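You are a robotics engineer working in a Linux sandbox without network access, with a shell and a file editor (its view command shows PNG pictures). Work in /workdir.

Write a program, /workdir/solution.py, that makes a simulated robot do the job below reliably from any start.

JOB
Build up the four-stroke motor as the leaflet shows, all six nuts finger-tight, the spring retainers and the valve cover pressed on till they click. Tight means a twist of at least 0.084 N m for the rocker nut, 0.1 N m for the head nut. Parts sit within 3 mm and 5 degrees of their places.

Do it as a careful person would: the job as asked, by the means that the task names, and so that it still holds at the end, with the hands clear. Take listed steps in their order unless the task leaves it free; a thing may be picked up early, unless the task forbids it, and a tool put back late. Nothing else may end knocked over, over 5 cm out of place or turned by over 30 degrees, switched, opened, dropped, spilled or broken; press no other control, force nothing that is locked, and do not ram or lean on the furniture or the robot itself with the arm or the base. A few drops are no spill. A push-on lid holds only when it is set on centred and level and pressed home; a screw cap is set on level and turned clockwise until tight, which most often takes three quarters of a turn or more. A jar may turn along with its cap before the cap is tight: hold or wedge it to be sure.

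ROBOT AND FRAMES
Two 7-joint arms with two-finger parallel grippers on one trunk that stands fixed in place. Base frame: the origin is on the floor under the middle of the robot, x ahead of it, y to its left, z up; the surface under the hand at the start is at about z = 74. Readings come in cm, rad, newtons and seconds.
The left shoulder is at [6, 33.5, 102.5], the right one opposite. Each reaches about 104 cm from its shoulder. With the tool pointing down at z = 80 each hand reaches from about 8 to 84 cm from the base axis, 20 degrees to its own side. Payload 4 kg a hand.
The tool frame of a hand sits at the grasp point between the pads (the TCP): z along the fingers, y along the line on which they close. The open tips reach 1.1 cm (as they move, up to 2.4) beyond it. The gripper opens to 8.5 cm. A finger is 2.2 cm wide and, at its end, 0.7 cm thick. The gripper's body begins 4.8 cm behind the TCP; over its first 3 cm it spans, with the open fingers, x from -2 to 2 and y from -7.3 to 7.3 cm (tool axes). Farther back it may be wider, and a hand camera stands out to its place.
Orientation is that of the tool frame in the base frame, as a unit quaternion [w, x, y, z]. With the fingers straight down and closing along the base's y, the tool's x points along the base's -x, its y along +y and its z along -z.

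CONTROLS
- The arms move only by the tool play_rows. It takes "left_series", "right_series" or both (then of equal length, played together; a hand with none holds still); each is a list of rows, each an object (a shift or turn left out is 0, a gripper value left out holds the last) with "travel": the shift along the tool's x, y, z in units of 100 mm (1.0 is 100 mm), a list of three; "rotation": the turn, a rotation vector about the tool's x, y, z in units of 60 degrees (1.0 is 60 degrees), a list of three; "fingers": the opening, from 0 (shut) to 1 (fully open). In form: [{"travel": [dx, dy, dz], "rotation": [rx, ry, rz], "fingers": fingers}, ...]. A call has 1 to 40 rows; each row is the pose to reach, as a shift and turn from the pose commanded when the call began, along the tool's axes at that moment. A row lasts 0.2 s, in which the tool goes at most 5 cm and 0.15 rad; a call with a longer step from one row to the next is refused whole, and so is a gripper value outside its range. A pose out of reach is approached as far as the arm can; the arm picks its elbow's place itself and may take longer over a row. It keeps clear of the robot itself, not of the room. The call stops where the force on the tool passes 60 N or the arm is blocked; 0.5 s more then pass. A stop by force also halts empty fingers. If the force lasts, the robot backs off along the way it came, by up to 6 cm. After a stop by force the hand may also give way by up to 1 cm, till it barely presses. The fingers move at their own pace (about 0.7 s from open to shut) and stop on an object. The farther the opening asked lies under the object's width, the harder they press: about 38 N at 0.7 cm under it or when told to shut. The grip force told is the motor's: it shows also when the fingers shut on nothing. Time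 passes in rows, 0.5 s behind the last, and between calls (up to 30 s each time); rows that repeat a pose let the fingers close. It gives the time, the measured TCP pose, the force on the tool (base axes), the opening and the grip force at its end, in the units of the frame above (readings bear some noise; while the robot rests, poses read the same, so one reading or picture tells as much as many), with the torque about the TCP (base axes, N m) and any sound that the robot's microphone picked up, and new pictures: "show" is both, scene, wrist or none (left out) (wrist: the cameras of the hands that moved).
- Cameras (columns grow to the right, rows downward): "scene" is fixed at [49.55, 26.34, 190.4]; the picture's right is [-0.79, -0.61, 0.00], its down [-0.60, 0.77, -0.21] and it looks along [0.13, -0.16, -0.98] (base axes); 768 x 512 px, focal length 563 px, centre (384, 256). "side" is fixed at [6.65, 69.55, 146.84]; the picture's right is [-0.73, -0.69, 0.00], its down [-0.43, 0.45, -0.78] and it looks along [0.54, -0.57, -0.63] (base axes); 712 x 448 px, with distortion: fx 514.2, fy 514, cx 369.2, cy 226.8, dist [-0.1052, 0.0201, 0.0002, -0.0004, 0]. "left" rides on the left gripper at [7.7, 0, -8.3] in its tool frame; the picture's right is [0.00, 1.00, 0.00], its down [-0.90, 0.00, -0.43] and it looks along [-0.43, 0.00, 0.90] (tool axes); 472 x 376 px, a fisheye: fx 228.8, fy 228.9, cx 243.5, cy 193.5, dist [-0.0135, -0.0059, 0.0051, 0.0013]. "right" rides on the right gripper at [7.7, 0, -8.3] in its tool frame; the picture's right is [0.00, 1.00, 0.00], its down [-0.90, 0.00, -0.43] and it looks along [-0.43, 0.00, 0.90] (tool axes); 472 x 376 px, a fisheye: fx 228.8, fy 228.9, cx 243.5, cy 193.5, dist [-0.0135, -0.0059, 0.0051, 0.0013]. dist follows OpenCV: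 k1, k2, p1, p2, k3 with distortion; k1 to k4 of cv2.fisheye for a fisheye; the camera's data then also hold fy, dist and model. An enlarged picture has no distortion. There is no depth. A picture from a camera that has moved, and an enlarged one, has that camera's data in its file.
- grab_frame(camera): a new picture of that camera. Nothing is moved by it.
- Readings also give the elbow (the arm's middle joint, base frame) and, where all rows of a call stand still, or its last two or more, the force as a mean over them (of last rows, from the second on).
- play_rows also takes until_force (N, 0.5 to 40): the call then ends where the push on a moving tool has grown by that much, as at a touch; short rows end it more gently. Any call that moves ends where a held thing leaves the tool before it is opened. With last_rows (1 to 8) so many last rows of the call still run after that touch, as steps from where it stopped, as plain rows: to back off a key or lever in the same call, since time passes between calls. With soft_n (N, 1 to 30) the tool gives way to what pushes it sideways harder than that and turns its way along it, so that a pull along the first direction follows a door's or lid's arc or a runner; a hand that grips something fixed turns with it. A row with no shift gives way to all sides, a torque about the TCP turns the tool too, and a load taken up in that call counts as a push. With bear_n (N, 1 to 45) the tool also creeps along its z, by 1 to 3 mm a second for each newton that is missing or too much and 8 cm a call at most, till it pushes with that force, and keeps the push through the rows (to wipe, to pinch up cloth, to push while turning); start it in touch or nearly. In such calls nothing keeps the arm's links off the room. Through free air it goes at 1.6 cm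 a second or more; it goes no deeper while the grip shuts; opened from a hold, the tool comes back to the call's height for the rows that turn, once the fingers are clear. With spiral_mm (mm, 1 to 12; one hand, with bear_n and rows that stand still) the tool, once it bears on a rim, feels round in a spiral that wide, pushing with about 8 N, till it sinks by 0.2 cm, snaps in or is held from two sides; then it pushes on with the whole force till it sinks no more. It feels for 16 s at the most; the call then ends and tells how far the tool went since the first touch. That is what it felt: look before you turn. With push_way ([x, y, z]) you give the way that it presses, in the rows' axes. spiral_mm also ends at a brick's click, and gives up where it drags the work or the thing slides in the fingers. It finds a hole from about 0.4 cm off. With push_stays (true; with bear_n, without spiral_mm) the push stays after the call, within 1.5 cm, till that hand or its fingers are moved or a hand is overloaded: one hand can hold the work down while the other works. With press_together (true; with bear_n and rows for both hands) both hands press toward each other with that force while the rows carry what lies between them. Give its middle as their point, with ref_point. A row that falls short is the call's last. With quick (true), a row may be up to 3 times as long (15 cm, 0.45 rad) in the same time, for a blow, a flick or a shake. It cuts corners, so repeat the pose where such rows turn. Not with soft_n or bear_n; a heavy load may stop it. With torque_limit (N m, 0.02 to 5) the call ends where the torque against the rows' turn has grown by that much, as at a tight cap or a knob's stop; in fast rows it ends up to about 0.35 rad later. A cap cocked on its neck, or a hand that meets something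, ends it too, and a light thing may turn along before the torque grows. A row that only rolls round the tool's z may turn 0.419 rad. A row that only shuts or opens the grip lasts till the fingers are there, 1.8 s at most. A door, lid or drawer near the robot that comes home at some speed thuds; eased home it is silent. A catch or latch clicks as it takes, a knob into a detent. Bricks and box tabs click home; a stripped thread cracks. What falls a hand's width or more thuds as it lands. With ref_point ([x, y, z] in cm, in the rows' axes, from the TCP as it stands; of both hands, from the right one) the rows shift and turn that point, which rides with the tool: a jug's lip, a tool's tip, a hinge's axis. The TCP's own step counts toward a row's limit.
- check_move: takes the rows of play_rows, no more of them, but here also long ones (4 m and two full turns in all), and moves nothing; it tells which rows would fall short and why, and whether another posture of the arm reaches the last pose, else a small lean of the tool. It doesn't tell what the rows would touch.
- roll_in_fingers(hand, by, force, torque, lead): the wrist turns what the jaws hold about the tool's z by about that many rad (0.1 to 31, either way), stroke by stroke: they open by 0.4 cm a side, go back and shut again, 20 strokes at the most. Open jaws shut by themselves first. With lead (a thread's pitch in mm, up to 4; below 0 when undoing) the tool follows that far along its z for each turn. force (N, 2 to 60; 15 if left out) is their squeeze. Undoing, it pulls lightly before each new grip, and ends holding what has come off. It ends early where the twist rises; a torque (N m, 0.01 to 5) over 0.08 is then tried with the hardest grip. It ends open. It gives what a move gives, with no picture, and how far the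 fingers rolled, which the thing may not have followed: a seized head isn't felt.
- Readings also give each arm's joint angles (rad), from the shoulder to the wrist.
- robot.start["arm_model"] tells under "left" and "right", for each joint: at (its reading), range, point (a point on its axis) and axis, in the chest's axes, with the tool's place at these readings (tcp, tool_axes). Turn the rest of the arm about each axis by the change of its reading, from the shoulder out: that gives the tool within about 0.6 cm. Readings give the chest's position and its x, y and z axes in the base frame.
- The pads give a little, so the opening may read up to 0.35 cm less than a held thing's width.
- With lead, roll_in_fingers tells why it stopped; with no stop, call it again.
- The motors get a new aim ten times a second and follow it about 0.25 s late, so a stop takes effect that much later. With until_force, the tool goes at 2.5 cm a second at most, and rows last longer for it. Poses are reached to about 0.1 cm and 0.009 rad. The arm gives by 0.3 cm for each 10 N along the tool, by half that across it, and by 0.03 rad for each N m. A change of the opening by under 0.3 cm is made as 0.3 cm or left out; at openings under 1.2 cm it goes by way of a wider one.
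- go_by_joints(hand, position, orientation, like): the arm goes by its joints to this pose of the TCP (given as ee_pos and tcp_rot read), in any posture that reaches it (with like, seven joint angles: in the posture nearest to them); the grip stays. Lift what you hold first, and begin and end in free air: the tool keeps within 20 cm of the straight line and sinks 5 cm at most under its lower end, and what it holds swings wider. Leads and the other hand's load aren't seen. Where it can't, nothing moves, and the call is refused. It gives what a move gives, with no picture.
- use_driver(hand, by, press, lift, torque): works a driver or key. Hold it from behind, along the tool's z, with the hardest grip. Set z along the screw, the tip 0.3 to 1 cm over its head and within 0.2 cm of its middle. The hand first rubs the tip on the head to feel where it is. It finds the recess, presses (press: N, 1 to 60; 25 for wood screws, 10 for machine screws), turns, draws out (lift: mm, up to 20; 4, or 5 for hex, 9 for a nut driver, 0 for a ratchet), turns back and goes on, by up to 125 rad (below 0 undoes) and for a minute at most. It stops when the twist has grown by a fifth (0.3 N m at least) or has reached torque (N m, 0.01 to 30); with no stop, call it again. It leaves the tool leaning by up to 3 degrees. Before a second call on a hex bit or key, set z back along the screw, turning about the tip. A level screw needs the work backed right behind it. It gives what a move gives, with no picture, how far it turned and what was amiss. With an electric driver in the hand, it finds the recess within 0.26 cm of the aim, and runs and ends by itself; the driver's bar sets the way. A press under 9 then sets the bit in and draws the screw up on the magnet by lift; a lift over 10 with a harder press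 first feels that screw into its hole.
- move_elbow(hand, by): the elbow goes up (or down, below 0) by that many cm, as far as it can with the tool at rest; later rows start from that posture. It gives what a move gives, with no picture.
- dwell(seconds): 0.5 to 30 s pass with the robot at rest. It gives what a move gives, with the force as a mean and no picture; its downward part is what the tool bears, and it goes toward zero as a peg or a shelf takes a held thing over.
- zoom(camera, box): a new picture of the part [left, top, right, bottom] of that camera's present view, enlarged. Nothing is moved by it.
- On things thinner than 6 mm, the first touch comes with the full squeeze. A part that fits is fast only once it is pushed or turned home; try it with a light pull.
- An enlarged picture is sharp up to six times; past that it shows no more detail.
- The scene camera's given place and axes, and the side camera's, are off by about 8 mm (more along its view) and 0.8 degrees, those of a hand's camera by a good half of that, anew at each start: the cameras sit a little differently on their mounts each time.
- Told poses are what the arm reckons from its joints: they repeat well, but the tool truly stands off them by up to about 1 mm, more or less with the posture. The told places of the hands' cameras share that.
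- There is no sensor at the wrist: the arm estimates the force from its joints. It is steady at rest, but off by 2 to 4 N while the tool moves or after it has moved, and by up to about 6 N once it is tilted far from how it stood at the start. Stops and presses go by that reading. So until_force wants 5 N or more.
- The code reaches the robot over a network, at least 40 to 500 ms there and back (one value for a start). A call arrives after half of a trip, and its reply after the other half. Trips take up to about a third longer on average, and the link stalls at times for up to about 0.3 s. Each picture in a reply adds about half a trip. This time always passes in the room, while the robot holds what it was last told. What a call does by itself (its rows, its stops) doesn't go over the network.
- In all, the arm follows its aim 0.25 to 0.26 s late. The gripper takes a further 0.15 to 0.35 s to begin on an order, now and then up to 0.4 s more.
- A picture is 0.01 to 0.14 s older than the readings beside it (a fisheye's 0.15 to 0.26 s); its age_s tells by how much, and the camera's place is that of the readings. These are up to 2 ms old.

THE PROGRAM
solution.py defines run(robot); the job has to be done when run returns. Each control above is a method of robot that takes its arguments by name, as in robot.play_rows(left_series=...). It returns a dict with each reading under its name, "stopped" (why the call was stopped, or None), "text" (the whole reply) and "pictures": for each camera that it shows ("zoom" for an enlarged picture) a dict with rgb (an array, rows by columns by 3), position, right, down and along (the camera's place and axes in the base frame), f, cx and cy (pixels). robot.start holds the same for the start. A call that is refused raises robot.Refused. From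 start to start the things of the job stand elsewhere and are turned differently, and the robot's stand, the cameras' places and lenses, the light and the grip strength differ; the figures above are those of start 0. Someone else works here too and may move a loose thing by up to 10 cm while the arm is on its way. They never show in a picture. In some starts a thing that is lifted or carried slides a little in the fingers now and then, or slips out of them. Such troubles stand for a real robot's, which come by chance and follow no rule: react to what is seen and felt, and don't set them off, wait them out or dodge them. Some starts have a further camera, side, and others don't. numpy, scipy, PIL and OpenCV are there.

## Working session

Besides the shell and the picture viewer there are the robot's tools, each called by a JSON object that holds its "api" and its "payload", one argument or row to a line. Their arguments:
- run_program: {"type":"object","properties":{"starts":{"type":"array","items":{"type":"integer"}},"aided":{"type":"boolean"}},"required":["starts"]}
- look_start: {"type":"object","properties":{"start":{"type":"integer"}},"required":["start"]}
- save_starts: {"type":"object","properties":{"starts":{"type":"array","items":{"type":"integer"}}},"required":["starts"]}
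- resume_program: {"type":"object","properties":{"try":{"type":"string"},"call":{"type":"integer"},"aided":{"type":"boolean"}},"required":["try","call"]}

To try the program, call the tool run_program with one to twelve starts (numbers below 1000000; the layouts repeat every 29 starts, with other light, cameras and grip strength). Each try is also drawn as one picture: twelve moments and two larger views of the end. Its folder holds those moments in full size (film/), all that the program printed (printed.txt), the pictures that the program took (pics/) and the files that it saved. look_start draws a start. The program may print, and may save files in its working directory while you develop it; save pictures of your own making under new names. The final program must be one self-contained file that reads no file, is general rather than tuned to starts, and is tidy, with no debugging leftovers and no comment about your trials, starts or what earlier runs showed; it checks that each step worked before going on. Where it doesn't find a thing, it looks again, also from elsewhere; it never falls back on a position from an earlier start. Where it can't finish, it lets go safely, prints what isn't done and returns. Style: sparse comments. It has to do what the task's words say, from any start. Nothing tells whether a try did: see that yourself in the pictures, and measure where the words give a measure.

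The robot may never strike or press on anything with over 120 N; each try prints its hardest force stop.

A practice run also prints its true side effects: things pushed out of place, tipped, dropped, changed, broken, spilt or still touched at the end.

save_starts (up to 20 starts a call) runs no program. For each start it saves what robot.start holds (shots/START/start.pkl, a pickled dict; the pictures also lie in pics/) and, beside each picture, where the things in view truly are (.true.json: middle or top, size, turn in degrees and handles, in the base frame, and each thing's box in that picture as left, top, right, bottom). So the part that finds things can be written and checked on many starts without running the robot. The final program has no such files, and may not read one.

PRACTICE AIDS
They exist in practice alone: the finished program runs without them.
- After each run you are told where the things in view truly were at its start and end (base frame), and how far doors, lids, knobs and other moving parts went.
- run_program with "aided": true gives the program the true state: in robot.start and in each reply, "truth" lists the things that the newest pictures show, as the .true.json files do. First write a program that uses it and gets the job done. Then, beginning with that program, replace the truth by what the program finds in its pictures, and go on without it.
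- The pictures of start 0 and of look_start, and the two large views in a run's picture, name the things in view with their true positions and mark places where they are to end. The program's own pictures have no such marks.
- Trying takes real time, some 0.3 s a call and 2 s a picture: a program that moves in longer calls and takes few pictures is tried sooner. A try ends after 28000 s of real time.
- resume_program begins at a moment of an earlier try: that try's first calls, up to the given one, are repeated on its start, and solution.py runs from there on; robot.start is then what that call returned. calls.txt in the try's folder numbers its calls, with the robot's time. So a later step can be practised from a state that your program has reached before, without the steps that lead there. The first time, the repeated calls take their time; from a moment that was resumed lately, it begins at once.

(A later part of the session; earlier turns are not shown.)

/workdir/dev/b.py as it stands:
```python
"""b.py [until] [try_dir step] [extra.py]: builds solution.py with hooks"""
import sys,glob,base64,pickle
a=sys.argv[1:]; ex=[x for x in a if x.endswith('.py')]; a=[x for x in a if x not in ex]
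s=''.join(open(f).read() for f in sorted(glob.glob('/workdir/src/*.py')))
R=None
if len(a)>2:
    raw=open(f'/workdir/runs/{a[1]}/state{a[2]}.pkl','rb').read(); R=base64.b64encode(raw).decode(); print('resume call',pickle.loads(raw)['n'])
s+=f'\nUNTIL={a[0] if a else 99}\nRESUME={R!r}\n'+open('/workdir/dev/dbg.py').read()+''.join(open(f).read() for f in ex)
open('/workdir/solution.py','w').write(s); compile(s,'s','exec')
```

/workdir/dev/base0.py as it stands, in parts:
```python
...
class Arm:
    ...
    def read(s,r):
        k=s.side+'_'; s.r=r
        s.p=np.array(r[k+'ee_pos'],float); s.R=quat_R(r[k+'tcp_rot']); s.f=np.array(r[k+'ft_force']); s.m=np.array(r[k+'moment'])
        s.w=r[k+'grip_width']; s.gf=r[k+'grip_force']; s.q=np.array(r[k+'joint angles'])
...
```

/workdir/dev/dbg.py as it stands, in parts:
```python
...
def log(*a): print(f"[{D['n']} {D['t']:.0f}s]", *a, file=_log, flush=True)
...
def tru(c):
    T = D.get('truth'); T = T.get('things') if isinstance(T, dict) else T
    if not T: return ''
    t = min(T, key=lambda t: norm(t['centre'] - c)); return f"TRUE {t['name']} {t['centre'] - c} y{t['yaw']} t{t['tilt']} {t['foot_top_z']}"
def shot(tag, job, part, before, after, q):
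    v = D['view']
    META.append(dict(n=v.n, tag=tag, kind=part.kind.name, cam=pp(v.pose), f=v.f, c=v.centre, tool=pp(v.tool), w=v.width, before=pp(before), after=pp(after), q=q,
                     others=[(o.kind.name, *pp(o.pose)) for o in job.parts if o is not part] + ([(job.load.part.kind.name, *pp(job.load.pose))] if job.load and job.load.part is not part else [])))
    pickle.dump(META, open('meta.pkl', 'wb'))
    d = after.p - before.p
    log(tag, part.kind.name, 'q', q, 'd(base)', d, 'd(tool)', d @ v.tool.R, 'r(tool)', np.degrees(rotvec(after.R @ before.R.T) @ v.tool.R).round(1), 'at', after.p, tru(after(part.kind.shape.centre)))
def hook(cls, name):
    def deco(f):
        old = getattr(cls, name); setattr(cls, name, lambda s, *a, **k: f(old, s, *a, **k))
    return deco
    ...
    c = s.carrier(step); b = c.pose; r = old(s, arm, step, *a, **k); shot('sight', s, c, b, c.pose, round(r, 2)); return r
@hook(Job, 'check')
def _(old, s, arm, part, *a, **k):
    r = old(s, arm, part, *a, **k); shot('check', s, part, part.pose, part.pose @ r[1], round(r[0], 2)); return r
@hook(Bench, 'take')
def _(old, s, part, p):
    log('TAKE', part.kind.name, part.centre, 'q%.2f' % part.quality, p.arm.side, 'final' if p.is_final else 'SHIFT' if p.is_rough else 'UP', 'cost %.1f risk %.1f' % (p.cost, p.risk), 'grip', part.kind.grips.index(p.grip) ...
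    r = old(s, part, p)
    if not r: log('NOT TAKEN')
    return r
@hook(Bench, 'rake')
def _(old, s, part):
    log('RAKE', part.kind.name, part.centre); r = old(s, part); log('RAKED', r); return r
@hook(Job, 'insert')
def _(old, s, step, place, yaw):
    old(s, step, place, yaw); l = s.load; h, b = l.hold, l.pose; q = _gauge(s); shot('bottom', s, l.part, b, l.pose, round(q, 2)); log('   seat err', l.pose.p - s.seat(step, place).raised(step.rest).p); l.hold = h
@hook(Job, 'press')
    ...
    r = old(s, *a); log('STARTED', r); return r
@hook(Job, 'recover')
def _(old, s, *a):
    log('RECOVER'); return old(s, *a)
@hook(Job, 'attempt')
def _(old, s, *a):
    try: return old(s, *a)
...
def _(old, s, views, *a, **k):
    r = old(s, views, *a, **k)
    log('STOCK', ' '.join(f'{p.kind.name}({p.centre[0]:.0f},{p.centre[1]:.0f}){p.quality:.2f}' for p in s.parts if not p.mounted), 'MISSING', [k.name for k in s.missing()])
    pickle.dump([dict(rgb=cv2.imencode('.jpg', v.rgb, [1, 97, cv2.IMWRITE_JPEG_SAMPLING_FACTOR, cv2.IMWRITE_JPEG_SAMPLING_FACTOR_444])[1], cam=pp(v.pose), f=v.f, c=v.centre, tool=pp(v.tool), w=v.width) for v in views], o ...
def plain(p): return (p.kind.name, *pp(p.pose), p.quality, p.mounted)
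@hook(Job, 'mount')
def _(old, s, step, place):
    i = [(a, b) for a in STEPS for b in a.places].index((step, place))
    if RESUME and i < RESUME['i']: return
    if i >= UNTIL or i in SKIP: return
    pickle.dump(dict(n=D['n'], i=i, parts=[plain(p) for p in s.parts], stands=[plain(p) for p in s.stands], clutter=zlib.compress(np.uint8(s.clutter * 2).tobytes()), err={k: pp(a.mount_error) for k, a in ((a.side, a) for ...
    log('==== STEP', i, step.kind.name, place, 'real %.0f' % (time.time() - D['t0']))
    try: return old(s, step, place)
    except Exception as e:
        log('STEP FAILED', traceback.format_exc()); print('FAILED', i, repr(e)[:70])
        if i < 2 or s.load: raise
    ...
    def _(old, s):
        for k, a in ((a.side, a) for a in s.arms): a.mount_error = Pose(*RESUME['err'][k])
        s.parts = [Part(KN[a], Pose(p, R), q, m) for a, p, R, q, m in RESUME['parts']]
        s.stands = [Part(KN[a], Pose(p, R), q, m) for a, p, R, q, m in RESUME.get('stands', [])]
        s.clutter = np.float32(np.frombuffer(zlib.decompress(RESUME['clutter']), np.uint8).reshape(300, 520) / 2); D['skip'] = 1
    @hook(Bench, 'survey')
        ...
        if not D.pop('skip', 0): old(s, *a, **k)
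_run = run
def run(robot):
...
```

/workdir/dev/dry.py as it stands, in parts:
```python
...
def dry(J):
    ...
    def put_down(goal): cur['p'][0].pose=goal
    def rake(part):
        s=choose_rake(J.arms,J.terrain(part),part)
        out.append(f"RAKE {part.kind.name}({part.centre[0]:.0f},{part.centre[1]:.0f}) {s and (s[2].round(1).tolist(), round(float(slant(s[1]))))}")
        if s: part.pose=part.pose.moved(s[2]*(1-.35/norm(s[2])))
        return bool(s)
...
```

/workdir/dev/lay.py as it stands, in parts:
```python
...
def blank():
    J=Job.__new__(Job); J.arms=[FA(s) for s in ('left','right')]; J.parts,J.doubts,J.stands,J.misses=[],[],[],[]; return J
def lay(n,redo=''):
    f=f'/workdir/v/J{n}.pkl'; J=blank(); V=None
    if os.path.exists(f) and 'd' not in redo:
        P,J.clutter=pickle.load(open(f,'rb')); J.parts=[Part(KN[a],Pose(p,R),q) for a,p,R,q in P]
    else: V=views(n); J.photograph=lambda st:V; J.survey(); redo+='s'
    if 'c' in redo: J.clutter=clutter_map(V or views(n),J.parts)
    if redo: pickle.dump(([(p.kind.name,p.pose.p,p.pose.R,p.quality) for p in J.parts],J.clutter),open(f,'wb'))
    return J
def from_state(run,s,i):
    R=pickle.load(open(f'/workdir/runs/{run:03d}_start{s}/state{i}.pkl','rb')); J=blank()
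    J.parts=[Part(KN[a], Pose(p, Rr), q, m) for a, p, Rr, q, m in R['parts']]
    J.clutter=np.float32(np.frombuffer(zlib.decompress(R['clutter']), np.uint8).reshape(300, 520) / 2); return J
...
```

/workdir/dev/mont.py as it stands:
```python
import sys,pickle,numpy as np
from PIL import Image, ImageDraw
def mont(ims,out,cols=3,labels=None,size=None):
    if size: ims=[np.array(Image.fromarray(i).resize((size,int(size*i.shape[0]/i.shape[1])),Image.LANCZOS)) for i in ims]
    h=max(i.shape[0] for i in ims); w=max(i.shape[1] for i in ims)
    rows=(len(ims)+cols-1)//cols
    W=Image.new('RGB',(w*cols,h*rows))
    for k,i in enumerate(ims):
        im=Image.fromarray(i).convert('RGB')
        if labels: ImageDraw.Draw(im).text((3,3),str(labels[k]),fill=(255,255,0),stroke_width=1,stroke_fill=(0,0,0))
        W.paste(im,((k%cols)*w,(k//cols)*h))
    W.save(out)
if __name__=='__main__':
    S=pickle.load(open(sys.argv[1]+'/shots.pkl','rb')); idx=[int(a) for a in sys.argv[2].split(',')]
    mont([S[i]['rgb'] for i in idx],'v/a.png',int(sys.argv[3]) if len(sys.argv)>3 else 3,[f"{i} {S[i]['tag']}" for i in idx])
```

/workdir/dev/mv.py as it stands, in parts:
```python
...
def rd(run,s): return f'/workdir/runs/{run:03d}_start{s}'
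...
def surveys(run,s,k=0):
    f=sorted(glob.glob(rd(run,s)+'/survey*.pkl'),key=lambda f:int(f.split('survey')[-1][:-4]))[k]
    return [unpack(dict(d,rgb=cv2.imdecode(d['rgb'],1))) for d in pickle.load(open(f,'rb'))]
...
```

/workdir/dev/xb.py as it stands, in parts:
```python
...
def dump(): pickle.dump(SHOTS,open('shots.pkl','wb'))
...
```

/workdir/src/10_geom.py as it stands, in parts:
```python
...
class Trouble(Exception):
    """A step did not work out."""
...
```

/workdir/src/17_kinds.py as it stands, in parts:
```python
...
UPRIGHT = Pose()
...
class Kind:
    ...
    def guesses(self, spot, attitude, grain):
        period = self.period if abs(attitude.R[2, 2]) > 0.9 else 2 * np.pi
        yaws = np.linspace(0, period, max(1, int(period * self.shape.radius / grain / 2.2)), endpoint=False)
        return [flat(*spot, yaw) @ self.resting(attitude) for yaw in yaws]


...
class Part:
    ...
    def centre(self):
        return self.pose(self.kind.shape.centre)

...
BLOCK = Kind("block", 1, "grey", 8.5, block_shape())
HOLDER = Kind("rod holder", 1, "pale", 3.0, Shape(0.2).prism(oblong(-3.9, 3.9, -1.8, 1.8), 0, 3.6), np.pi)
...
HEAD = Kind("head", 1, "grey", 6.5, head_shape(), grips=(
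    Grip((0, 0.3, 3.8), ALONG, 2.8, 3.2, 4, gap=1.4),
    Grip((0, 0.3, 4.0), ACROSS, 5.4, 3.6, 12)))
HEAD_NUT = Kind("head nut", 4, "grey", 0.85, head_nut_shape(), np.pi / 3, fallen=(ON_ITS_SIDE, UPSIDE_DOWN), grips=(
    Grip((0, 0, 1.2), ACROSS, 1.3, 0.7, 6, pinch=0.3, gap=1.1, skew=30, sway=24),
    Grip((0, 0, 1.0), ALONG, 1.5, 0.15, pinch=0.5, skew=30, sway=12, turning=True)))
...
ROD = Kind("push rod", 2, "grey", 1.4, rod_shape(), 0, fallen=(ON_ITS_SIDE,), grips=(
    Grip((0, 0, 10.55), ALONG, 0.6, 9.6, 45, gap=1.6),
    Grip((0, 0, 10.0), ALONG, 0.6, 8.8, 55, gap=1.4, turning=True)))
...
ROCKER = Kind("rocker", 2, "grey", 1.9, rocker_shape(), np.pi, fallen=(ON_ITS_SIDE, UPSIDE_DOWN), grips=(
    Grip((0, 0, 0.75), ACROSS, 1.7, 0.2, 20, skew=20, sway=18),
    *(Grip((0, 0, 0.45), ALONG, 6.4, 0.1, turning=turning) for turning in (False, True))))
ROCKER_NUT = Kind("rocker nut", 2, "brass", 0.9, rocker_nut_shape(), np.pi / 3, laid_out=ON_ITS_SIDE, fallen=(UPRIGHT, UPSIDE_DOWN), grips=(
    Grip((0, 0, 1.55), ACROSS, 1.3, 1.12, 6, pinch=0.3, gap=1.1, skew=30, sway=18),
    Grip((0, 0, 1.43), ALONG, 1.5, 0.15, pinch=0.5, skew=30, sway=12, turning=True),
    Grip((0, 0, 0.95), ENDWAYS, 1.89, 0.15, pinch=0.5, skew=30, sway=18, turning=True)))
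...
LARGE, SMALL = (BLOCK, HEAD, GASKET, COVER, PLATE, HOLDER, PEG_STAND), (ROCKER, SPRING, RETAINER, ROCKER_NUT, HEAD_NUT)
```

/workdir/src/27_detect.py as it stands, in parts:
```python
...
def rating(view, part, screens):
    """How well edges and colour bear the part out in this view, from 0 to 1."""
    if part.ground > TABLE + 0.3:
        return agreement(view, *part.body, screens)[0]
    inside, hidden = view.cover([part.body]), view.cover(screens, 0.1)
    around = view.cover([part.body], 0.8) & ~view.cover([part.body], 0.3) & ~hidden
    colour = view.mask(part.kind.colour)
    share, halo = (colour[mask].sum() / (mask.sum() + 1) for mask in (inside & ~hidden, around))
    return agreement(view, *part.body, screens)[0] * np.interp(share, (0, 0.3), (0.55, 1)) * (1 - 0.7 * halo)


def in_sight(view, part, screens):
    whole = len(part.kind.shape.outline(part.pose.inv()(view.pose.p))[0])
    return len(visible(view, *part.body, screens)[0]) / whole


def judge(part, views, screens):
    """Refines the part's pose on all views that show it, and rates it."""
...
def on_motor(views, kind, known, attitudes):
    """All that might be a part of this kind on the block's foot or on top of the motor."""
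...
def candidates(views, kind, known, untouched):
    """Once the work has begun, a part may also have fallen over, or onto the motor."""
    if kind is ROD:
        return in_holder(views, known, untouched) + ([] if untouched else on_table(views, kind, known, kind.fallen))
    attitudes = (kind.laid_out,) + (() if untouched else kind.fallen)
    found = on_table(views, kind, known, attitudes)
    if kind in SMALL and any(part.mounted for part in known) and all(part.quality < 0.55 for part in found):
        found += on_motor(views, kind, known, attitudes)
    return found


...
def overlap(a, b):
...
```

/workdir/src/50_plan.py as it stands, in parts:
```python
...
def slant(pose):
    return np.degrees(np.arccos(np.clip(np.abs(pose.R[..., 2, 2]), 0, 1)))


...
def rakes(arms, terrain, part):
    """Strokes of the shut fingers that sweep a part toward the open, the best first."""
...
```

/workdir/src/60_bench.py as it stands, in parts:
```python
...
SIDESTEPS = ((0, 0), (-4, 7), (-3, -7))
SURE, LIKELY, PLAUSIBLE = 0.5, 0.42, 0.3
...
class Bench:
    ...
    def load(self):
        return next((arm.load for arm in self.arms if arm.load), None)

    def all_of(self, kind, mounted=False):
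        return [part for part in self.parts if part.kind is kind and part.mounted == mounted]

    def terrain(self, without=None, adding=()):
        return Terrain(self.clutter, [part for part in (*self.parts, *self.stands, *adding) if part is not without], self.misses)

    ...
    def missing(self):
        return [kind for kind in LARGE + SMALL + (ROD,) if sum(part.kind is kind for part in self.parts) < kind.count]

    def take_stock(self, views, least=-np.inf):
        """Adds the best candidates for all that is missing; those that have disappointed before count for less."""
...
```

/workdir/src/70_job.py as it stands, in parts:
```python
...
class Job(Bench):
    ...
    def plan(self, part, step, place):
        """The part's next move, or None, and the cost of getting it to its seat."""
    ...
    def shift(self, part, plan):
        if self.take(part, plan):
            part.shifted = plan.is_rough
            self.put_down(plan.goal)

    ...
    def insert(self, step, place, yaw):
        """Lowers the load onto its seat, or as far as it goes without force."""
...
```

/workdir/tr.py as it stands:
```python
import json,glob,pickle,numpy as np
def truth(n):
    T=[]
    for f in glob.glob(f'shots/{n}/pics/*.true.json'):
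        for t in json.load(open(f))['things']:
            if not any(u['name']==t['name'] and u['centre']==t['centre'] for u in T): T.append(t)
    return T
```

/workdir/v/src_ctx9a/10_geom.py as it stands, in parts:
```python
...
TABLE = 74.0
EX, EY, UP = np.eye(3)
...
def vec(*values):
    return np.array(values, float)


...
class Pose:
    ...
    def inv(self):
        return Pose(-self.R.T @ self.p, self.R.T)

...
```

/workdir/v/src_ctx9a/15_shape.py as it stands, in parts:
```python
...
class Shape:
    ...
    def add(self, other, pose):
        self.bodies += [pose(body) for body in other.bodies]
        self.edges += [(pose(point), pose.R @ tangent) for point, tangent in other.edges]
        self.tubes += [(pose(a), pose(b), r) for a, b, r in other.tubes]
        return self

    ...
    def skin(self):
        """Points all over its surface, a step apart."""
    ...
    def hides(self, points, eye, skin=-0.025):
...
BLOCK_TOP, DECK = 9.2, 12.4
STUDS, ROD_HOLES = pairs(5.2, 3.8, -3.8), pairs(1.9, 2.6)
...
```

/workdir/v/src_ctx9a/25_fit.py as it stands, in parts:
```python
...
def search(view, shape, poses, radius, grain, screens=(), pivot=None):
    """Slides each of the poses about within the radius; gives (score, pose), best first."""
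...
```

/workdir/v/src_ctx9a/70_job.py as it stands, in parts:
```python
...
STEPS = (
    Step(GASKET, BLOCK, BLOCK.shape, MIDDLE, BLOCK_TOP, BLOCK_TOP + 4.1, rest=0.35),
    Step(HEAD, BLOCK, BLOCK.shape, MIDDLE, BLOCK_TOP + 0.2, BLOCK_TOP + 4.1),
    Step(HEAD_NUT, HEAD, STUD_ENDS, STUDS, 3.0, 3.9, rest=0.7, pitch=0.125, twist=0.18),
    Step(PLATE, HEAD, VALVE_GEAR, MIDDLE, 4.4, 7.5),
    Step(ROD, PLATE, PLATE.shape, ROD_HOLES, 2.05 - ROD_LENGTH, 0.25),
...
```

```bash
cd /workdir && grep -n "def \(rakes\|on_motor\|in_holder\|revisit\|withdraw\|retire\|put_on\|unwind\)" src/*.py && head -30 dev/sv.py && cat src/*.py > /tmp/s.py && python - <<'EOF'
import ast,re
s=open('/tmp/s.py').read(); t=ast.parse(s)
names=[n.name for n in ast.walk(t) if isinstance(n,(ast.FunctionDef,ast.ClassDef))]+[x.id for n in t.body if isinstance(n,ast.Assign) for y in n.targets for x in ast.walk(y) if isinstance(x,ast.Name)]
print('unused:',[n for n in set(names) if len(re.findall(r'\b'+n+r'\b',s))<2])
EOF
```

```text
src/27_detect.py:71:def on_motor(views, kind, known, attitudes):
src/27_detect.py:87:def in_holder(views, known, untouched):
src/30_arm.py:176:    def unwind(self):
src/50_plan.py:123:def rakes(arms, terrain, part):
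src/60_bench.py:103:    def retire(self, arm):
src/60_bench.py:295:    def withdraw(self):
src/70_job.py:307:    def put_on(self, step, place):
src/70_job.py:330:    def revisit(self, step, place, part):
import sys,pickle,glob; sys.path.insert(0,'/workdir/dev'); sys.path.insert(0,'/workdir')
from mont import mont
import numpy as np
G={}
for f in sorted(glob.glob('/workdir/src/*.py')): exec(compile(open(f).read(),f,'exec'),G)
globals().update({k:v for k,v in G.items() if not k.startswith('__')})
np.set_printoptions(precision=2,suppress=True,linewidth=200)
def view(c):
    M=np.array([c['right'],c['down'],c['along']],float).T; u,_,vt=np.linalg.svd(M)
    return View(c['rgb'],Pose(c['position'],u@vt),c['f'],np.array([c['cx'],c['cy']])-.5,Pose(c['p'],c['R']),c['w'])
def stations(n):
    S=pickle.load(open(glob.glob(f'/workdir/runs/007_start{n}/shots.pkl')[0],'rb')); out=[]; S=[c for c in S if c['tag']!='fingers']
    for i in range(0,len(S),4):
        c=np.array([float(a) for a in S[i]['tag'].split()[1:]]+[74.]); out.append(merge([view(s) for s in S[i:i+4]],c,22))
    return out
if __name__=='__main__':
    V=stations(int(sys.argv[1])); print([(v.rgb.shape,v.pose.p,round(v.f)) for v in V])
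    mont([V[i].rgb for i in (3,2,6,7,0,1,5,4)],'v/a.png',4,size=480)
unused: ['__matmul__', '__call__']
```

```bash
cd /workdir && cat > /tmp/e.py <<'EOF'
def rep(f,a,b):
    s=open(f).read(); assert a in s,a; open(f,'w').write(s.replace(a,b))
def block(f,start,end,new):
    s=open(f).read(); i=s.index(start); j=s.index(end,i+1); open(f,'w').write(s[:i]+new+s[j:])
f='/workdir/dev/dbg.py'
block(f,"@hook(Job, 'check')","@hook(Bench, 'take')",'''@hook(Job, 'check')
def _(old, s, arm, part, *a, **k):
    global agreement
    seen, ag, b = [], agreement, part.pose
    def spy(view, shape, pose, screens=()):
        r = ag(view, shape, pose, screens); seen.append((r[0], pose)); return r
    agreement = spy
    try: r = old(s, arm, part, *a, **k)
    finally: agreement = ag
    q, pose = max(seen, key=lambda x: x[0]); shot('check', s, part, b, pose, round(q, 2))
    if part.kind is ROCKER_NUT: log('   ROCKERS', [tru(p.centre) for p in s.all_of(ROCKER, True)])
    return r
''')
block(f,"@hook(Bench, 'rake')","@hook(Job, 'insert')",'''@hook(Bench, 'rake')
def _(old, s, part, k):
    log('RAKE', part.kind.name, part.centre, k.arm.side, k.shift, 'slant %.0f' % slant(k.tool)); return old(s, part, k)
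for _c, _n in ((Job, 'revisit'), (Job, 'make_room'), (Bench, 'survey'), (Bench, 'lose_track'), (Arm, 'unfold'), (Bench, 'withdraw')):
    hook(_c, _n)(lambda old, s, *a, _n=_n: (log(_n.upper(), getattr(s, 'joints', '')), old(s, *a))[1])
''')
rep(f,"@hook(Job, 'recover')\ndef _(old, s, *a):\n    log('RECOVER'); return old(s, *a)","@hook(Job, 'recover')\ndef _(old, s, *a):\n    log('RECOVER')\n    try: return old(s, *a)\n    except Exception as e: log('TROUBLE in recover', repr(e), [f.name for f in traceback.extract_tb(e.__traceback__) if f.name not in ('_', '<lambda>')]); raise")
rep(f,"@hook(Job, 'attempt')","@hook(Job, 'mount')#")
rep(f,"@hook(Job, 'mount')\ndef _(old, s, step, place):","@hook(Job, 'persist')\ndef _(old, s, step, place):")
rep(f,"    pickle.dump(dict(n=D['n'], i=i,","    if i: pickle.dump(dict(n=D['n'], i=i,")
rep(f,"log('STOCK', ' '.join(f'{p.kind.name}({p.centre[0]:.0f},{p.centre[1]:.0f}){p.quality:.2f}' for p in s.parts if not p.mounted),","log('STOCK', ' '.join(f'{p.kind.name}({p.centre[0]:.0f},{p.centre[1]:.0f},{p.ground:.0f},{p.pose.R[2,2]:.0f}){p.quality:.2f}' for p in s.parts if p not in had),")
rep(f,"    r = old(s, views, *a, **k)\n","    had = list(s.parts); r = old(s, views, *a, **k)\n")
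block(f,"; D['skip'] = 1","_run = run","\n")
rep('/workdir/dev/lay.py',"J.misses=[],[],[],[]; return J","J.misses=[],[],[],[]; J.clutter=None; J.sidesteps=itertools.cycle(SIDESTEPS); return J")
rep('/workdir/dev/lay.py',"J.photograph=lambda st:V","J.photograph=lambda *a:V")
block('/workdir/dev/dry.py',"    def rake(part):","    J.take,",'''    def rake(part,s):
        out.append(f"RAKE {part.kind.name}({part.centre[0]:.0f},{part.centre[1]:.0f}) {s.shift.round(1).tolist()} {slant(s.tool):.0f}")
        part.pose=s.goal
    def lose(part): raise Trouble('no way to '+part.kind.name)
    J.lose_track=lose
''')
EOF
python /tmp/e.py && python dev/b.py && cat > dev/st1.py <<'EOF'
from lay import *
J=from_state(32,54,5); V=surveys(32,54,2); b=J.all_of(BLOCK)[0]
print([(p.kind.name,p.centre.round(1),p.mounted) for p in J.parts if p.kind is HEAD_NUT])
J.parts=[p for p in J.parts if not(p.kind is HEAD_NUT and not p.mounted)]
for kind in SMALL:
    t=time.time(); C=on_motor(V,kind,J.parts,(kind.laid_out,)+kind.fallen)
    C=[c for c in C if not any(overlap(c,o) for o in J.parts)]
    print(kind.name,'%.0fs'%(time.time()-t),[(b.pose.inv()(c.centre).round(1).tolist(),round(c.pose.R[2,2]),round(c.quality,2)) for c in sorted(C,key=lambda c:-c.quality)[:4]])
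t=time.time(); J.take_stock(V,LIKELY); p=J.parts[-1]; print(p.kind.name,p.centre,p.quality,time.time()-t)
st=STEPS[2]; pl,c=J.plan(p,st,STUDS[3]); print(c, pl and (pl.risk,pl.arm.side,pl.is_final,slant(pl.start@pl.grasp)))
print(next(rakes(J.arms,J.terrain(p),p),None))
EOF
python dev/st1.py
```

```text
[('head nut', array([ 61.8, -11.2,  74.8]), False), ('head nut', array([65.8, 17.1, 87.2]), True), ('head nut', array([65.8,  6.7, 87.2]), True), ('head nut', array([58.2, 17.1, 87.2]), True)]
rocker 28s [([2.8, -6.2, 1.5], 0, 0.66), ([3.0, -5.9, 1.3], -1, 0.66), ([-3.7, -6.3, 1.6], 0, 0.65), ([3.3, -5.9, 1.3], 1, 0.62)]
spring 9s [([1.2, -5.6, 1.7], 0, 0.59), ([-2.4, -5.6, 1.7], 0, 0.58), ([-6.0, -5.6, 1.7], 0, 0.57), ([-7.0, -5.7, 1.7], 0, 0.49)]
retainer 3s [([8.2, -3.2, 1.1], 1, 0.52), ([8.3, -3.2, 1.1], -1, 0.47), ([-0.9, -5.6, 1.1], -1, -0.14)]
rocker nut 9s [([8.2, -3.1, 1.6], 1, 0.53), ([1.7, 2.5, 13.3], -1, 0.43), ([-1.7, 2.5, 13.3], -1, 0.39)]
head nut 7s [([8.1, -3.1, 1.5], 1, 0.59), ([-2.1, -5.7, 1.5], 0, 0.43), ([-5.5, -6.1, 1.5], 0, 0.41), ([-1.8, 2.5, 13.2], 0, 0.37)]
head nut [58.79  3.85 75.5 ] 0.5859254926226791 10.50022006034851
9.229253722310492 (np.float64(6.1274999999999995), 'left', False, np.float64(9.594336874626949))
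None
```

```bash
cd /workdir && cat > /tmp/e.py <<'EOF'
import sys; sys.path.insert(0,'/workdir/dev')
from ed import *
block('27_detect.py','def on_motor(','def in_holder','''def on_motor(views, kind, known, attitudes):
    """All that might be a part of this kind on the ends of the block's foot or on top of the motor."""
    motor = [part for part in known if part.mounted or part.kind is BLOCK]
    block = next(part for part in motor if part.kind is BLOCK)
    screens, offers = [part.body for part in motor], []
    top = DECK if any(part.kind is HEAD for part in motor) else BLOCK_TOP + 0.1

    def is_free(pose):
        points = pose(kind.shape.skin[::7]) + 0.25 * UP
        return not any(shape.hides(place.inv()(points), place.inv()(pose.p + 200 * UP), -0.2).any() for shape, place in screens)

    for x, y in itertools.product(np.linspace(-8, 8, 7), np.linspace(-4, 4, 4)):
        spot = block.pose(vec(x, y, top if abs(x) < 6 else 0.7))
        probe = Part(kind, kind.guesses(spot, UPRIGHT, 9)[0])
        view = max(views, key=lambda view: in_sight(view, probe, screens + [view.hand]))
        for attitude in attitudes if in_sight(view, probe, screens + [view.hand]) > 0.4 else ():
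            ranked = search(view, kind.shape, kind.guesses(spot, attitude, 0.1), 1.4, 0.07, screens + [view.hand])
            offers += [offer for offer in ranked[:3] if is_free(offer[1])][:1]
    found = [judge(Part(kind, pose), views, screens) for _, pose in sorted(offers, key=lambda offer: -offer[0])[:20]]
    return [replace(part, quality=part.quality - 0.1) for part in found]


''')
EOF
python /tmp/e.py && python dev/st1.py && cat > dev/st2.py <<'EOF'
from lay import *
for s in (41,51,54,57,32):
    fs=sorted(glob.glob(rd(32,s)+'/survey*.pkl'),key=lambda f:int(f.split('survey')[-1][:-4])); ns=[int(f.split('survey')[-1][:-4]) for f in fs]
    S={i:pickle.load(open(rd(32,s)+f'/state{i}.pkl','rb'))['n'] for i in range(18) if os.path.exists(rd(32,s)+f'/state{i}.pkl')}
    done=set()
    for k,n in enumerate(ns):
        i=max([i for i in S if S[i]<n],default=0)
        if i<2 or i in done or (s,i)==(54,5) or len(done)>1: continue
        done.add(i); J=from_state(32,s,i); V=surveys(32,s,k); b=J.all_of(BLOCK)[0]; o=[]
        for kind in SMALL:
            C=[c for c in on_motor(V,kind,J.parts,(kind.laid_out,)+kind.fallen) if not any(overlap(c,q) for q in J.parts)]
            o+=[(kind.name,b.pose.inv()(c.centre).round().tolist(),round(c.pose.R[2,2]),round(c.quality,2)) for c in sorted(C,key=lambda c:-c.quality)[:1]]
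        print(s,'step',i,len(V),o,flush=True)
EOF
timeout 500 python dev/st2.py
```

```text
[('head nut', array([ 61.8, -11.2,  74.8]), False), ('head nut', array([65.8, 17.1, 87.2]), True), ('head nut', array([65.8,  6.7, 87.2]), True), ('head nut', array([58.2, 17.1, 87.2]), True)]
rocker 19s [([0.1, 4.5, 13.3], 0, 0.58), ([1.0, 4.5, 13.3], 0, 0.54), ([0.0, 4.6, 13.0], 1, 0.53), ([-2.0, 4.4, 13.3], 0, 0.52)]
spring 7s [([2.3, 2.8, 13.4], 0, 0.43), ([-1.3, 2.7, 13.4], 0, 0.38), ([-4.3, 2.0, 13.4], 0, 0.38), ([-4.3, -2.1, 13.4], 0, 0.35)]
retainer 2s [([8.2, -3.2, 1.1], 1, 0.52), ([8.3, -3.2, 1.1], -1, 0.47), ([8.2, -2.9, 1.1], 1, 0.37), ([8.1, -2.9, 1.1], -1, 0.36)]
rocker nut 7s [([8.2, -3.1, 1.6], 1, 0.53), ([8.1, -3.2, 1.6], -1, 0.43), ([1.8, 2.5, 13.3], -1, 0.42), ([-1.6, 2.5, 13.3], -1, 0.38)]
head nut 6s [([8.1, -3.1, 1.5], 1, 0.59), ([-1.2, 4.6, 13.2], 0, 0.35), ([0.3, 4.4, 13.2], 0, 0.35), ([8.0, -3.3, 1.5], 0, 0.34)]
head nut [58.79  3.85 75.5 ] 0.5857572224469773 8.745150327682495
9.229271020111515 (np.float64(6.1274999999999995), 'left', False, np.float64(9.59411308676007))
None
41 step 13 4 [('rocker', [2.0, 5.0, 13.0], 0, 0.59), ('spring', [-4.0, 2.0, 13.0], 0, 0.39), ('retainer', [5.0, -2.0, 13.0], -1, 0.12), ('rocker nut', [-1.0, -5.0, 13.0], 0, 0.27), ('head nut', [-4.0, -3.0, 13.0], 0, 0.37)]
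41 step 16 4 [('rocker', [-2.0, 5.0, 13.0], 0, 0.6), ('spring', [-4.0, 2.0, 13.0], 0, 0.4), ('retainer', [0.0, -3.0, 13.0], 1, 0.14), ('rocker nut', [-2.0, -5.0, 13.0], 0, 0.26), ('head nut', [-4.0, 2.0, 13.0], 0, 0.41)]
51 step 6 4 [('rocker', [-0.0, 5.0, 13.0], -1, 0.58), ('spring', [5.0, 2.0, 13.0], 0, 0.56), ('retainer', [-2.0, 3.0, 13.0], -1, 0.29), ('rocker nut', [-2.0, 4.0, 13.0], -1, 0.34), ('head nut', [1.0, 5.0, 13.0], 0, 0.43)]
51 step 7 4 [('rocker', [6.0, 1.0, 13.0], 0, 0.5), ('spring', [5.0, 2.0, 13.0], 0, 0.51), ('retainer', [9.0, 2.0, 1.0], 1, 0.19), ('rocker nut', [-6.0, 2.0, 13.0], 1, 0.35), ('head nut', [6.0, 2.0, 13.0], 0, 0.37)]
54 step 7 4 [('rocker', [9.0, 3.0, 2.0], 0, 0.44), ('spring', [9.0, -3.0, 2.0], 1, 0.48), ('retainer', [8.0, -3.0, 1.0], -1, 0.49), ('rocker nut', [8.0, -3.0, 2.0], 1, 0.5), ('head nut', [8.0, -3.0, 2.0], 1, 0.57)]
54 step 8 18 [('rocker', [-9.0, -0.0, 2.0], 0, 0.49), ('spring', [-9.0, -2.0, 2.0], 0, 0.34), ('retainer', [8.0, -3.0, 1.0], -1, 0.51), ('rocker nut', [8.0, -3.0, 2.0], 1, 0.55), ('head nut', [8.0, -3.0, 1.0], 1, 0.58)]
57 step 12 4 []
32 step 4 4 [('rocker', [-4.0, -1.0, 13.0], 0, 0.55), ('spring', [-5.0, -4.0, 14.0], 1, 0.33), ('retainer', [-2.0, 3.0, 13.0], 1, 0.26), ('rocker nut', [-2.0, 2.0, 13.0], 1, 0.26), ('head nut', [4.0, 3.0, 13.0], 0, 0.38)]
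32 step 12 4 [('rocker', [-1.0, -5.0, 13.0], 0, 0.59), ('spring', [-4.0, 2.0, 13.0], 0, 0.34), ('retainer', [-4.0, 2.0, 13.0], 1, 0.14), ('rocker nut', [-1.0, -5.0, 13.0], 0, 0.33), ('head nut', [4.0, 3.0, 13.0], 0, 0.38)]
```

```bash
cd /workdir && cat > /tmp/e.py <<'EOF'
import sys; sys.path.insert(0,'/workdir/dev')
from ed import *
rep('27_detect.py','''    return [replace(part, quality=part.quality - 0.1) for part in found]''','''    return [part for part in found if part.quality > 0.6]''')
rep('27_detect.py','''    if part.ground > TABLE + 0.3:
''','''    if part.kind.colour == "grey" and part.ground > TABLE + 0.3:
''')
rep('27_detect.py','if kind in SMALL and any(part.mounted','if kind in SMALL and kind is not ROCKER and any(part.mounted')
EOF
python /tmp/e.py && cat > dev/st3.py <<'EOF'
from lay import *
J=from_state(32,54,5); V=surveys(32,54,2); b=J.all_of(BLOCK)[0]
J.parts=[p for p in J.parts if not(p.kind is HEAD_NUT and not p.mounted)]
for kind in SMALL[1:]: print(kind.name,[round(c.quality,2) for c in on_motor(V,kind,J.parts,(kind.laid_out,)+kind.fallen)])
def rods(s,i,n,drop):
    ns=sorted(int(f.split('survey')[-1][:-4]) for f in glob.glob(rd(32,s)+'/survey*.pkl'))
    J=from_state(32,s,i); V=surveys(32,s,ns.index(n)); J.parts=[p for p in J.parts if p.kind not in drop]; had=list(J.parts); J.take_stock(V,LIKELY)
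    print(s,n,[(p.kind.name,p.centre.round().tolist(),round(p.quality,2)) for p in J.parts if p not in had],[k.name for k in J.missing()])
rods(51,7,620,(ROD,HOLDER)); rods(54,7,888,(ROD,))
EOF
python dev/st3.py; (time bash dev/dry.sh "[1,3,14,15,16,28]") 2>&1 | cut -c1-900
```

```text
spring []
retainer []
rocker nut []
head nut [0.69]
51 620 [('rod holder', [72.0, -27.0, 76.0], 0.74), ('push rod', [72.0, -30.0, 80.0], 0.65), ('push rod', [72.0, -25.0, 80.0], 0.65)] []
54 888 [('push rod', [71.0, -19.0, 80.0], 0.65), ('push rod', [70.0, -14.0, 80.0], 0.65)] []
1 rocker(64,-15)r SH c5 r1.6 g0 s17/16; RAKE retainer(75,-1) [-0.0, -3.4, 0.0] 16; retainer(75,-4)r SH c9 r6.0 g1 s6/6; retainer(62,7)l SH c4 r1.0 g1 s6/6; |; head nut(75,6)l SH c4 r1.0 g0 s12/12; head nut(77,-22)r SH c6 r2.5 g0 s20/20; spring(76,-28)r SH c5 r1.0 g0 s20/20; rocker(78,-10)r SH c7 r2.2 g0 s20/20; rocker nut(71,-44)r SH c1 r0.0 g1 s0/0; rocker nut(55,5)r SH c1 r0.0 g2 s0/0; 80s
3 retainer(75,2)l SH c5 r2.5 g1 s6/6; head nut(64,23)l SH c2 r1.0 g0 s9/9; head nut(70,2)l SH c4 r2.8 g0 s13/6; |; push rod(72,-21)r c8 r0.0 g0 s25/25; push rod(72,-16)r c8 r0.0 g0 s20/20; retainer(58,8)l SH c5 r1.0 g1 s20/20; rocker nut(83,-28)r SH c4 r1.8 g1 s12/10; 35s
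14 retainer(76,3)l SH c5 r2.5 g1 s7/8; |; push rod(76,-33)r c7 r0.0 g0 s20/20; retainer(85,-33)r SH c5 r1.0 g1 s20/20; rocker nut(70,-21)r SH c1 r0.0 g2 s5/5; rocker nut(71,18)l SH c4 r0.3 g2 s10/10; 32s
15 rocker nut(74,2)r SH c9 r2.6 g2 s30/30; rocker nut(71,22)l SH c5 r2.5 g1 s0/0; |; push rod(72,-13)l c8 r0.0 g0 s20/20; push rod(72,-18)r c7 r0.0 g0 s16/16; retainer(64,-21)r SH c1 r0.0 g1 s0/0; 26s
16 spring(78,6)l SH c2 r0.0 g0 s9/9; retainer(67,1)l SH c2 r0.3 g1 s6/6; rocker nut(75,15)l SH c6 r2.5 g2 s0/0; |; head nut(72,-2)r SH c1 r0.0 g0 s2/2; push rod(77,-22)r c8 r0.0 g0 s25/25; push rod(77,-18)r c8 r0.0 g0 s20/20; retainer(75,20)l SH c6 r2.5 g1 s2/2; rocker nut(42,-19)l SH c1 r0.0 g2 s0/0; 34s
28 rocker(74,-10)r SH c2 r0.3 g0 s4/4; head nut(78,4)l SH c4 r1.6 g0 s12/12; RAKE rocker nut(77,-1) [-0.0, -5.4, 0.0] 17; rocker nut(77,-6)r SH c6 r3.9 g1 s6/0; |; head nut(77,-15)r SH c6 r2.5 g0 s20/20; retainer(84,-41)r SH c4 r0.3 g1 s16/16; 53s

real	2m26.758s
user	4m16.198s
sys	0m2.711s
```

```bash
cd /workdir && sed -n 135,215p src/70_job.py; sed -n 215,268p src/70_job.py; python dev/b.py
```

```text
            if self.missing():
                self.survey()
            near = [part for part in self.parts if part.kind in SMALL + (PLATE,) and norm((part.centre - block.centre)[:2]) < 20]
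            near.sort(key=lambda part: -norm(part.centre - block.centre))
            if not sum(cleared(part) for part in near if part in self.parts and not part.shifted):
                break

    def fetch(self, step, place):
        """Ends with a part in the fingers in a hold that fits the seat; gives its yaw on the seat."""
        sighted = None
        for _ in range(14):
            if not self.all_of(step.kind):
                self.survey()
            options = [(*self.plan(part, step, place), part) for part in self.all_of(step.kind)]
            if not options:
                raise Trouble(f"the {step.kind.name} is nowhere to be seen")
            plan, _, part = min(options, key=lambda option: option[1])
            if self.raked(part, plan):
                continue
            if not plan:
                self.make_room(part)
            elif not plan.is_final:
                self.shift(part, plan)
            else:
                if step.kind.shape.radius > 6.5 and sighted is not plan.arm:
                    sighted = plan.arm
                    self.travel(sighted, (plan.goal @ plan.hold).raised(step.rise), 8.5)
                    self.sight(sighted, step, place)
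                if self.take(part, plan):
                    return (self.carrier(step).pose.inv() @ plan.goal).yaw
        raise Trouble(f"the {step.kind.name} could not be fetched")

    # ------------------------------------------------------------ fitting

    def sight(self, arm, step, place):
        """Measures the carrier from where the arm is, around the seat."""
        carrier, large = self.carrier(step), step.kind.shape.radius > 6.5
        spot = vec(*place, step.entry - (3.0 if large else 0.6))
        view = arm.look(carrier.pose(spot), 9.0 if large else 2.5 if step.marks is STUD_ENDS else 4.5)
        screens = [screen for screen in self.screens(view, carrier) if screen[0] is not BLOCK.shape]
        slack = vec(0.15, 0.15, 0, 0, 0, 0 if step.marks is STUD_ENDS else 0.01)
        guesses = [carrier.pose] + [pose for _, pose in search(view, step.marks, [carrier.pose], 0.35, 0.04, screens, spot)]
        fits = [fit([(view, step.marks, screens)], pose, slack, reach=0.15, pivot=spot) for pose in guesses]
        quality, pose = max(((agreement(view, step.marks, pose, screens)[0], pose) for pose in fits), key=lambda item: item[0])
        if quality > PLAUSIBLE:
            shift = pose @ carrier.pose.inv()
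            for part in self.parts:
                if part.mounted or part is carrier:
                    part.pose = shift @ part.pose
        return quality

    def insert(self, step, place, yaw):
        """Lowers the load onto its seat, or as far as it goes without force."""
        load, arm = self.load, self.load.arm
        entry = step.entry - step.seat

        def tool(height):
            seat = self.seat(step, place, yaw).raised(height)
            return arm.within_reach(seat @ load.hold, seat.p)

        def height():
            return load.pose.p[2] - self.seat(step, place).p[2]

        def sink():
            if height() < step.rest + 1.0 or not arm.feel(arm.aim.raised(step.rest + 0.6 - height()), 0.3):
                arm.feel(arm.aim.raised(step.rest - 0.15 - height()), 0.12)
            return height() < step.rest + 0.13

        for attempt, (ahead, across) in enumerate(NUDGES):
            self.travel(arm, tool(entry + HOVER))
            if step.kind.shape.radius < 6.5:
                self.sight(arm, step, place)
            self.gauge()
            arm.follow(between(arm.aim, tool(entry + 0.9)) + between(tool(entry + 0.9), tool(entry + 0.55), 0.12))
            drift = (arm.aim.p - arm.pose.p) * (1, 1, 0) + ahead * np.cross(UP, arm.aim.R[:, 1]) + across * arm.aim.R[:, 1]
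            arm.move(tool(entry + 0.25).moved(drift), stride=0.1)
            if not arm.feel(arm.aim.raised(max(-0.85, step.rest - entry - 0.4)), 0.12) and sink() or height() < step.rest + 0.13:
                return
            if height() < entry - 0.5 or step.kind is HEAD or attempt > 3 and step.kind is not ROD:
                arm.play([arm.aim], bear_n=8, spiral_mm=3, push_way=(-arm.aim.R[2]).tolist())
                if sink():
                if sink():
                    return
            arm.move(arm.aim.raised(entry + HOVER - height()), stride=0.5)
        raise Trouble(f"the {step.kind.name} does not go on")

    def press(self, step, arm, part):
        """Pushes the part down with the fingertips, one on either side of its middle, till it clicks."""
        width, height = step.astride
        R = arm.aim.R
        tips = vec(np.clip(-15 * R[2, 0], -0.65, 0.65), 0, tip_depth(width))
        tool = Pose(part.pose(vec(0, 0, height + step.rest + 0.3)) - R @ tips, R)
        arm.fingers(width)
        arm.follow(between(arm.aim, tool.raised(1.0)) + between(tool.raised(1.0), tool, 0.25))
        for force in (step.push, step.push + 7, step.push + 14):
            if not self.has_clicked:
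                arm.play([arm.aim] * 12, bear_n=force, push_way=(-arm.aim.R[2]).tolist())
        arm.move(arm.within_reach(arm.aim.raised(3.0)), stride=1.0)
        arm.settle()
        return self.has_clicked

    def start_nut(self, step):
        """Turns the held nut as far as the wrist goes; gives how far it went down, or None if it can still be lifted off."""
        arm, axis, sunk = self.load.arm, self.load.pose.p, 0.0
        lead = step.pitch / (2 * np.pi)
        arm.move(arm.aim.raised(-0.08))
        for _ in range(3):
            angles = np.arange(0.125, min(arm.roll_left(), 5), 0.125)
            if len(angles) > 3:
                sunk += lead * arm.twist([arm.within_reach(arm.aim.turned(about_z(-a), axis).raised(-lead * a), axis + UP) for a in angles], 0.2)
        return sunk if arm.feel(arm.aim.raised(1.0), 0.12) and arm.stopped else None

    def tighten(self, step, arm, axis, sunk):
        """Runs the nut down its stud, stroke by stroke; tells whether it ends tight. Axis: the middle of its seat."""
        grip, lead = step.kind.grips[0], step.pitch / (2 * np.pi)

        def roll(pose, by, sink):
            n = int(abs(by) / 0.4) + 1
            return [pose @ flat(0, 0, sink * by * i / n, by * i / n) for i in range(n + 1)]

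        def wind_back(sixths):
            tips = axis + (max(0, step.rest - sunk) + grip.floor + 0.05) * UP
            upright = arm.within_reach(Pose(tips + tip_depth(grip.width) * UP, downward(arm.aim.yaw + np.pi)), tips + 0.4 * UP)
            arm.fingers(grip.width + 0.7)
            arm.follow(between(arm.aim, upright, 0.5)[:-1] + roll(upright, -SIXTH * sixths, 0))

        arm.fingers(grip.width + 0.7)
        arm.settle()
        askew = False
        for _ in range(20):
            wind_back(int((5.25 - arm.roll_left()) / SIXTH) - 0.5 * askew)
            arm.fingers(grip.width - 0.2)
            axis = axis + 0.7 * arm.pose.R[:, 1] * ((arm.pose.p - arm.aim.p) @ arm.pose.R[:, 1])
            sunk += lead * arm.twist(roll(arm.aim, arm.roll_left(), lead), 0.15)
            askew = arm.width > grip.width + 0.1
```

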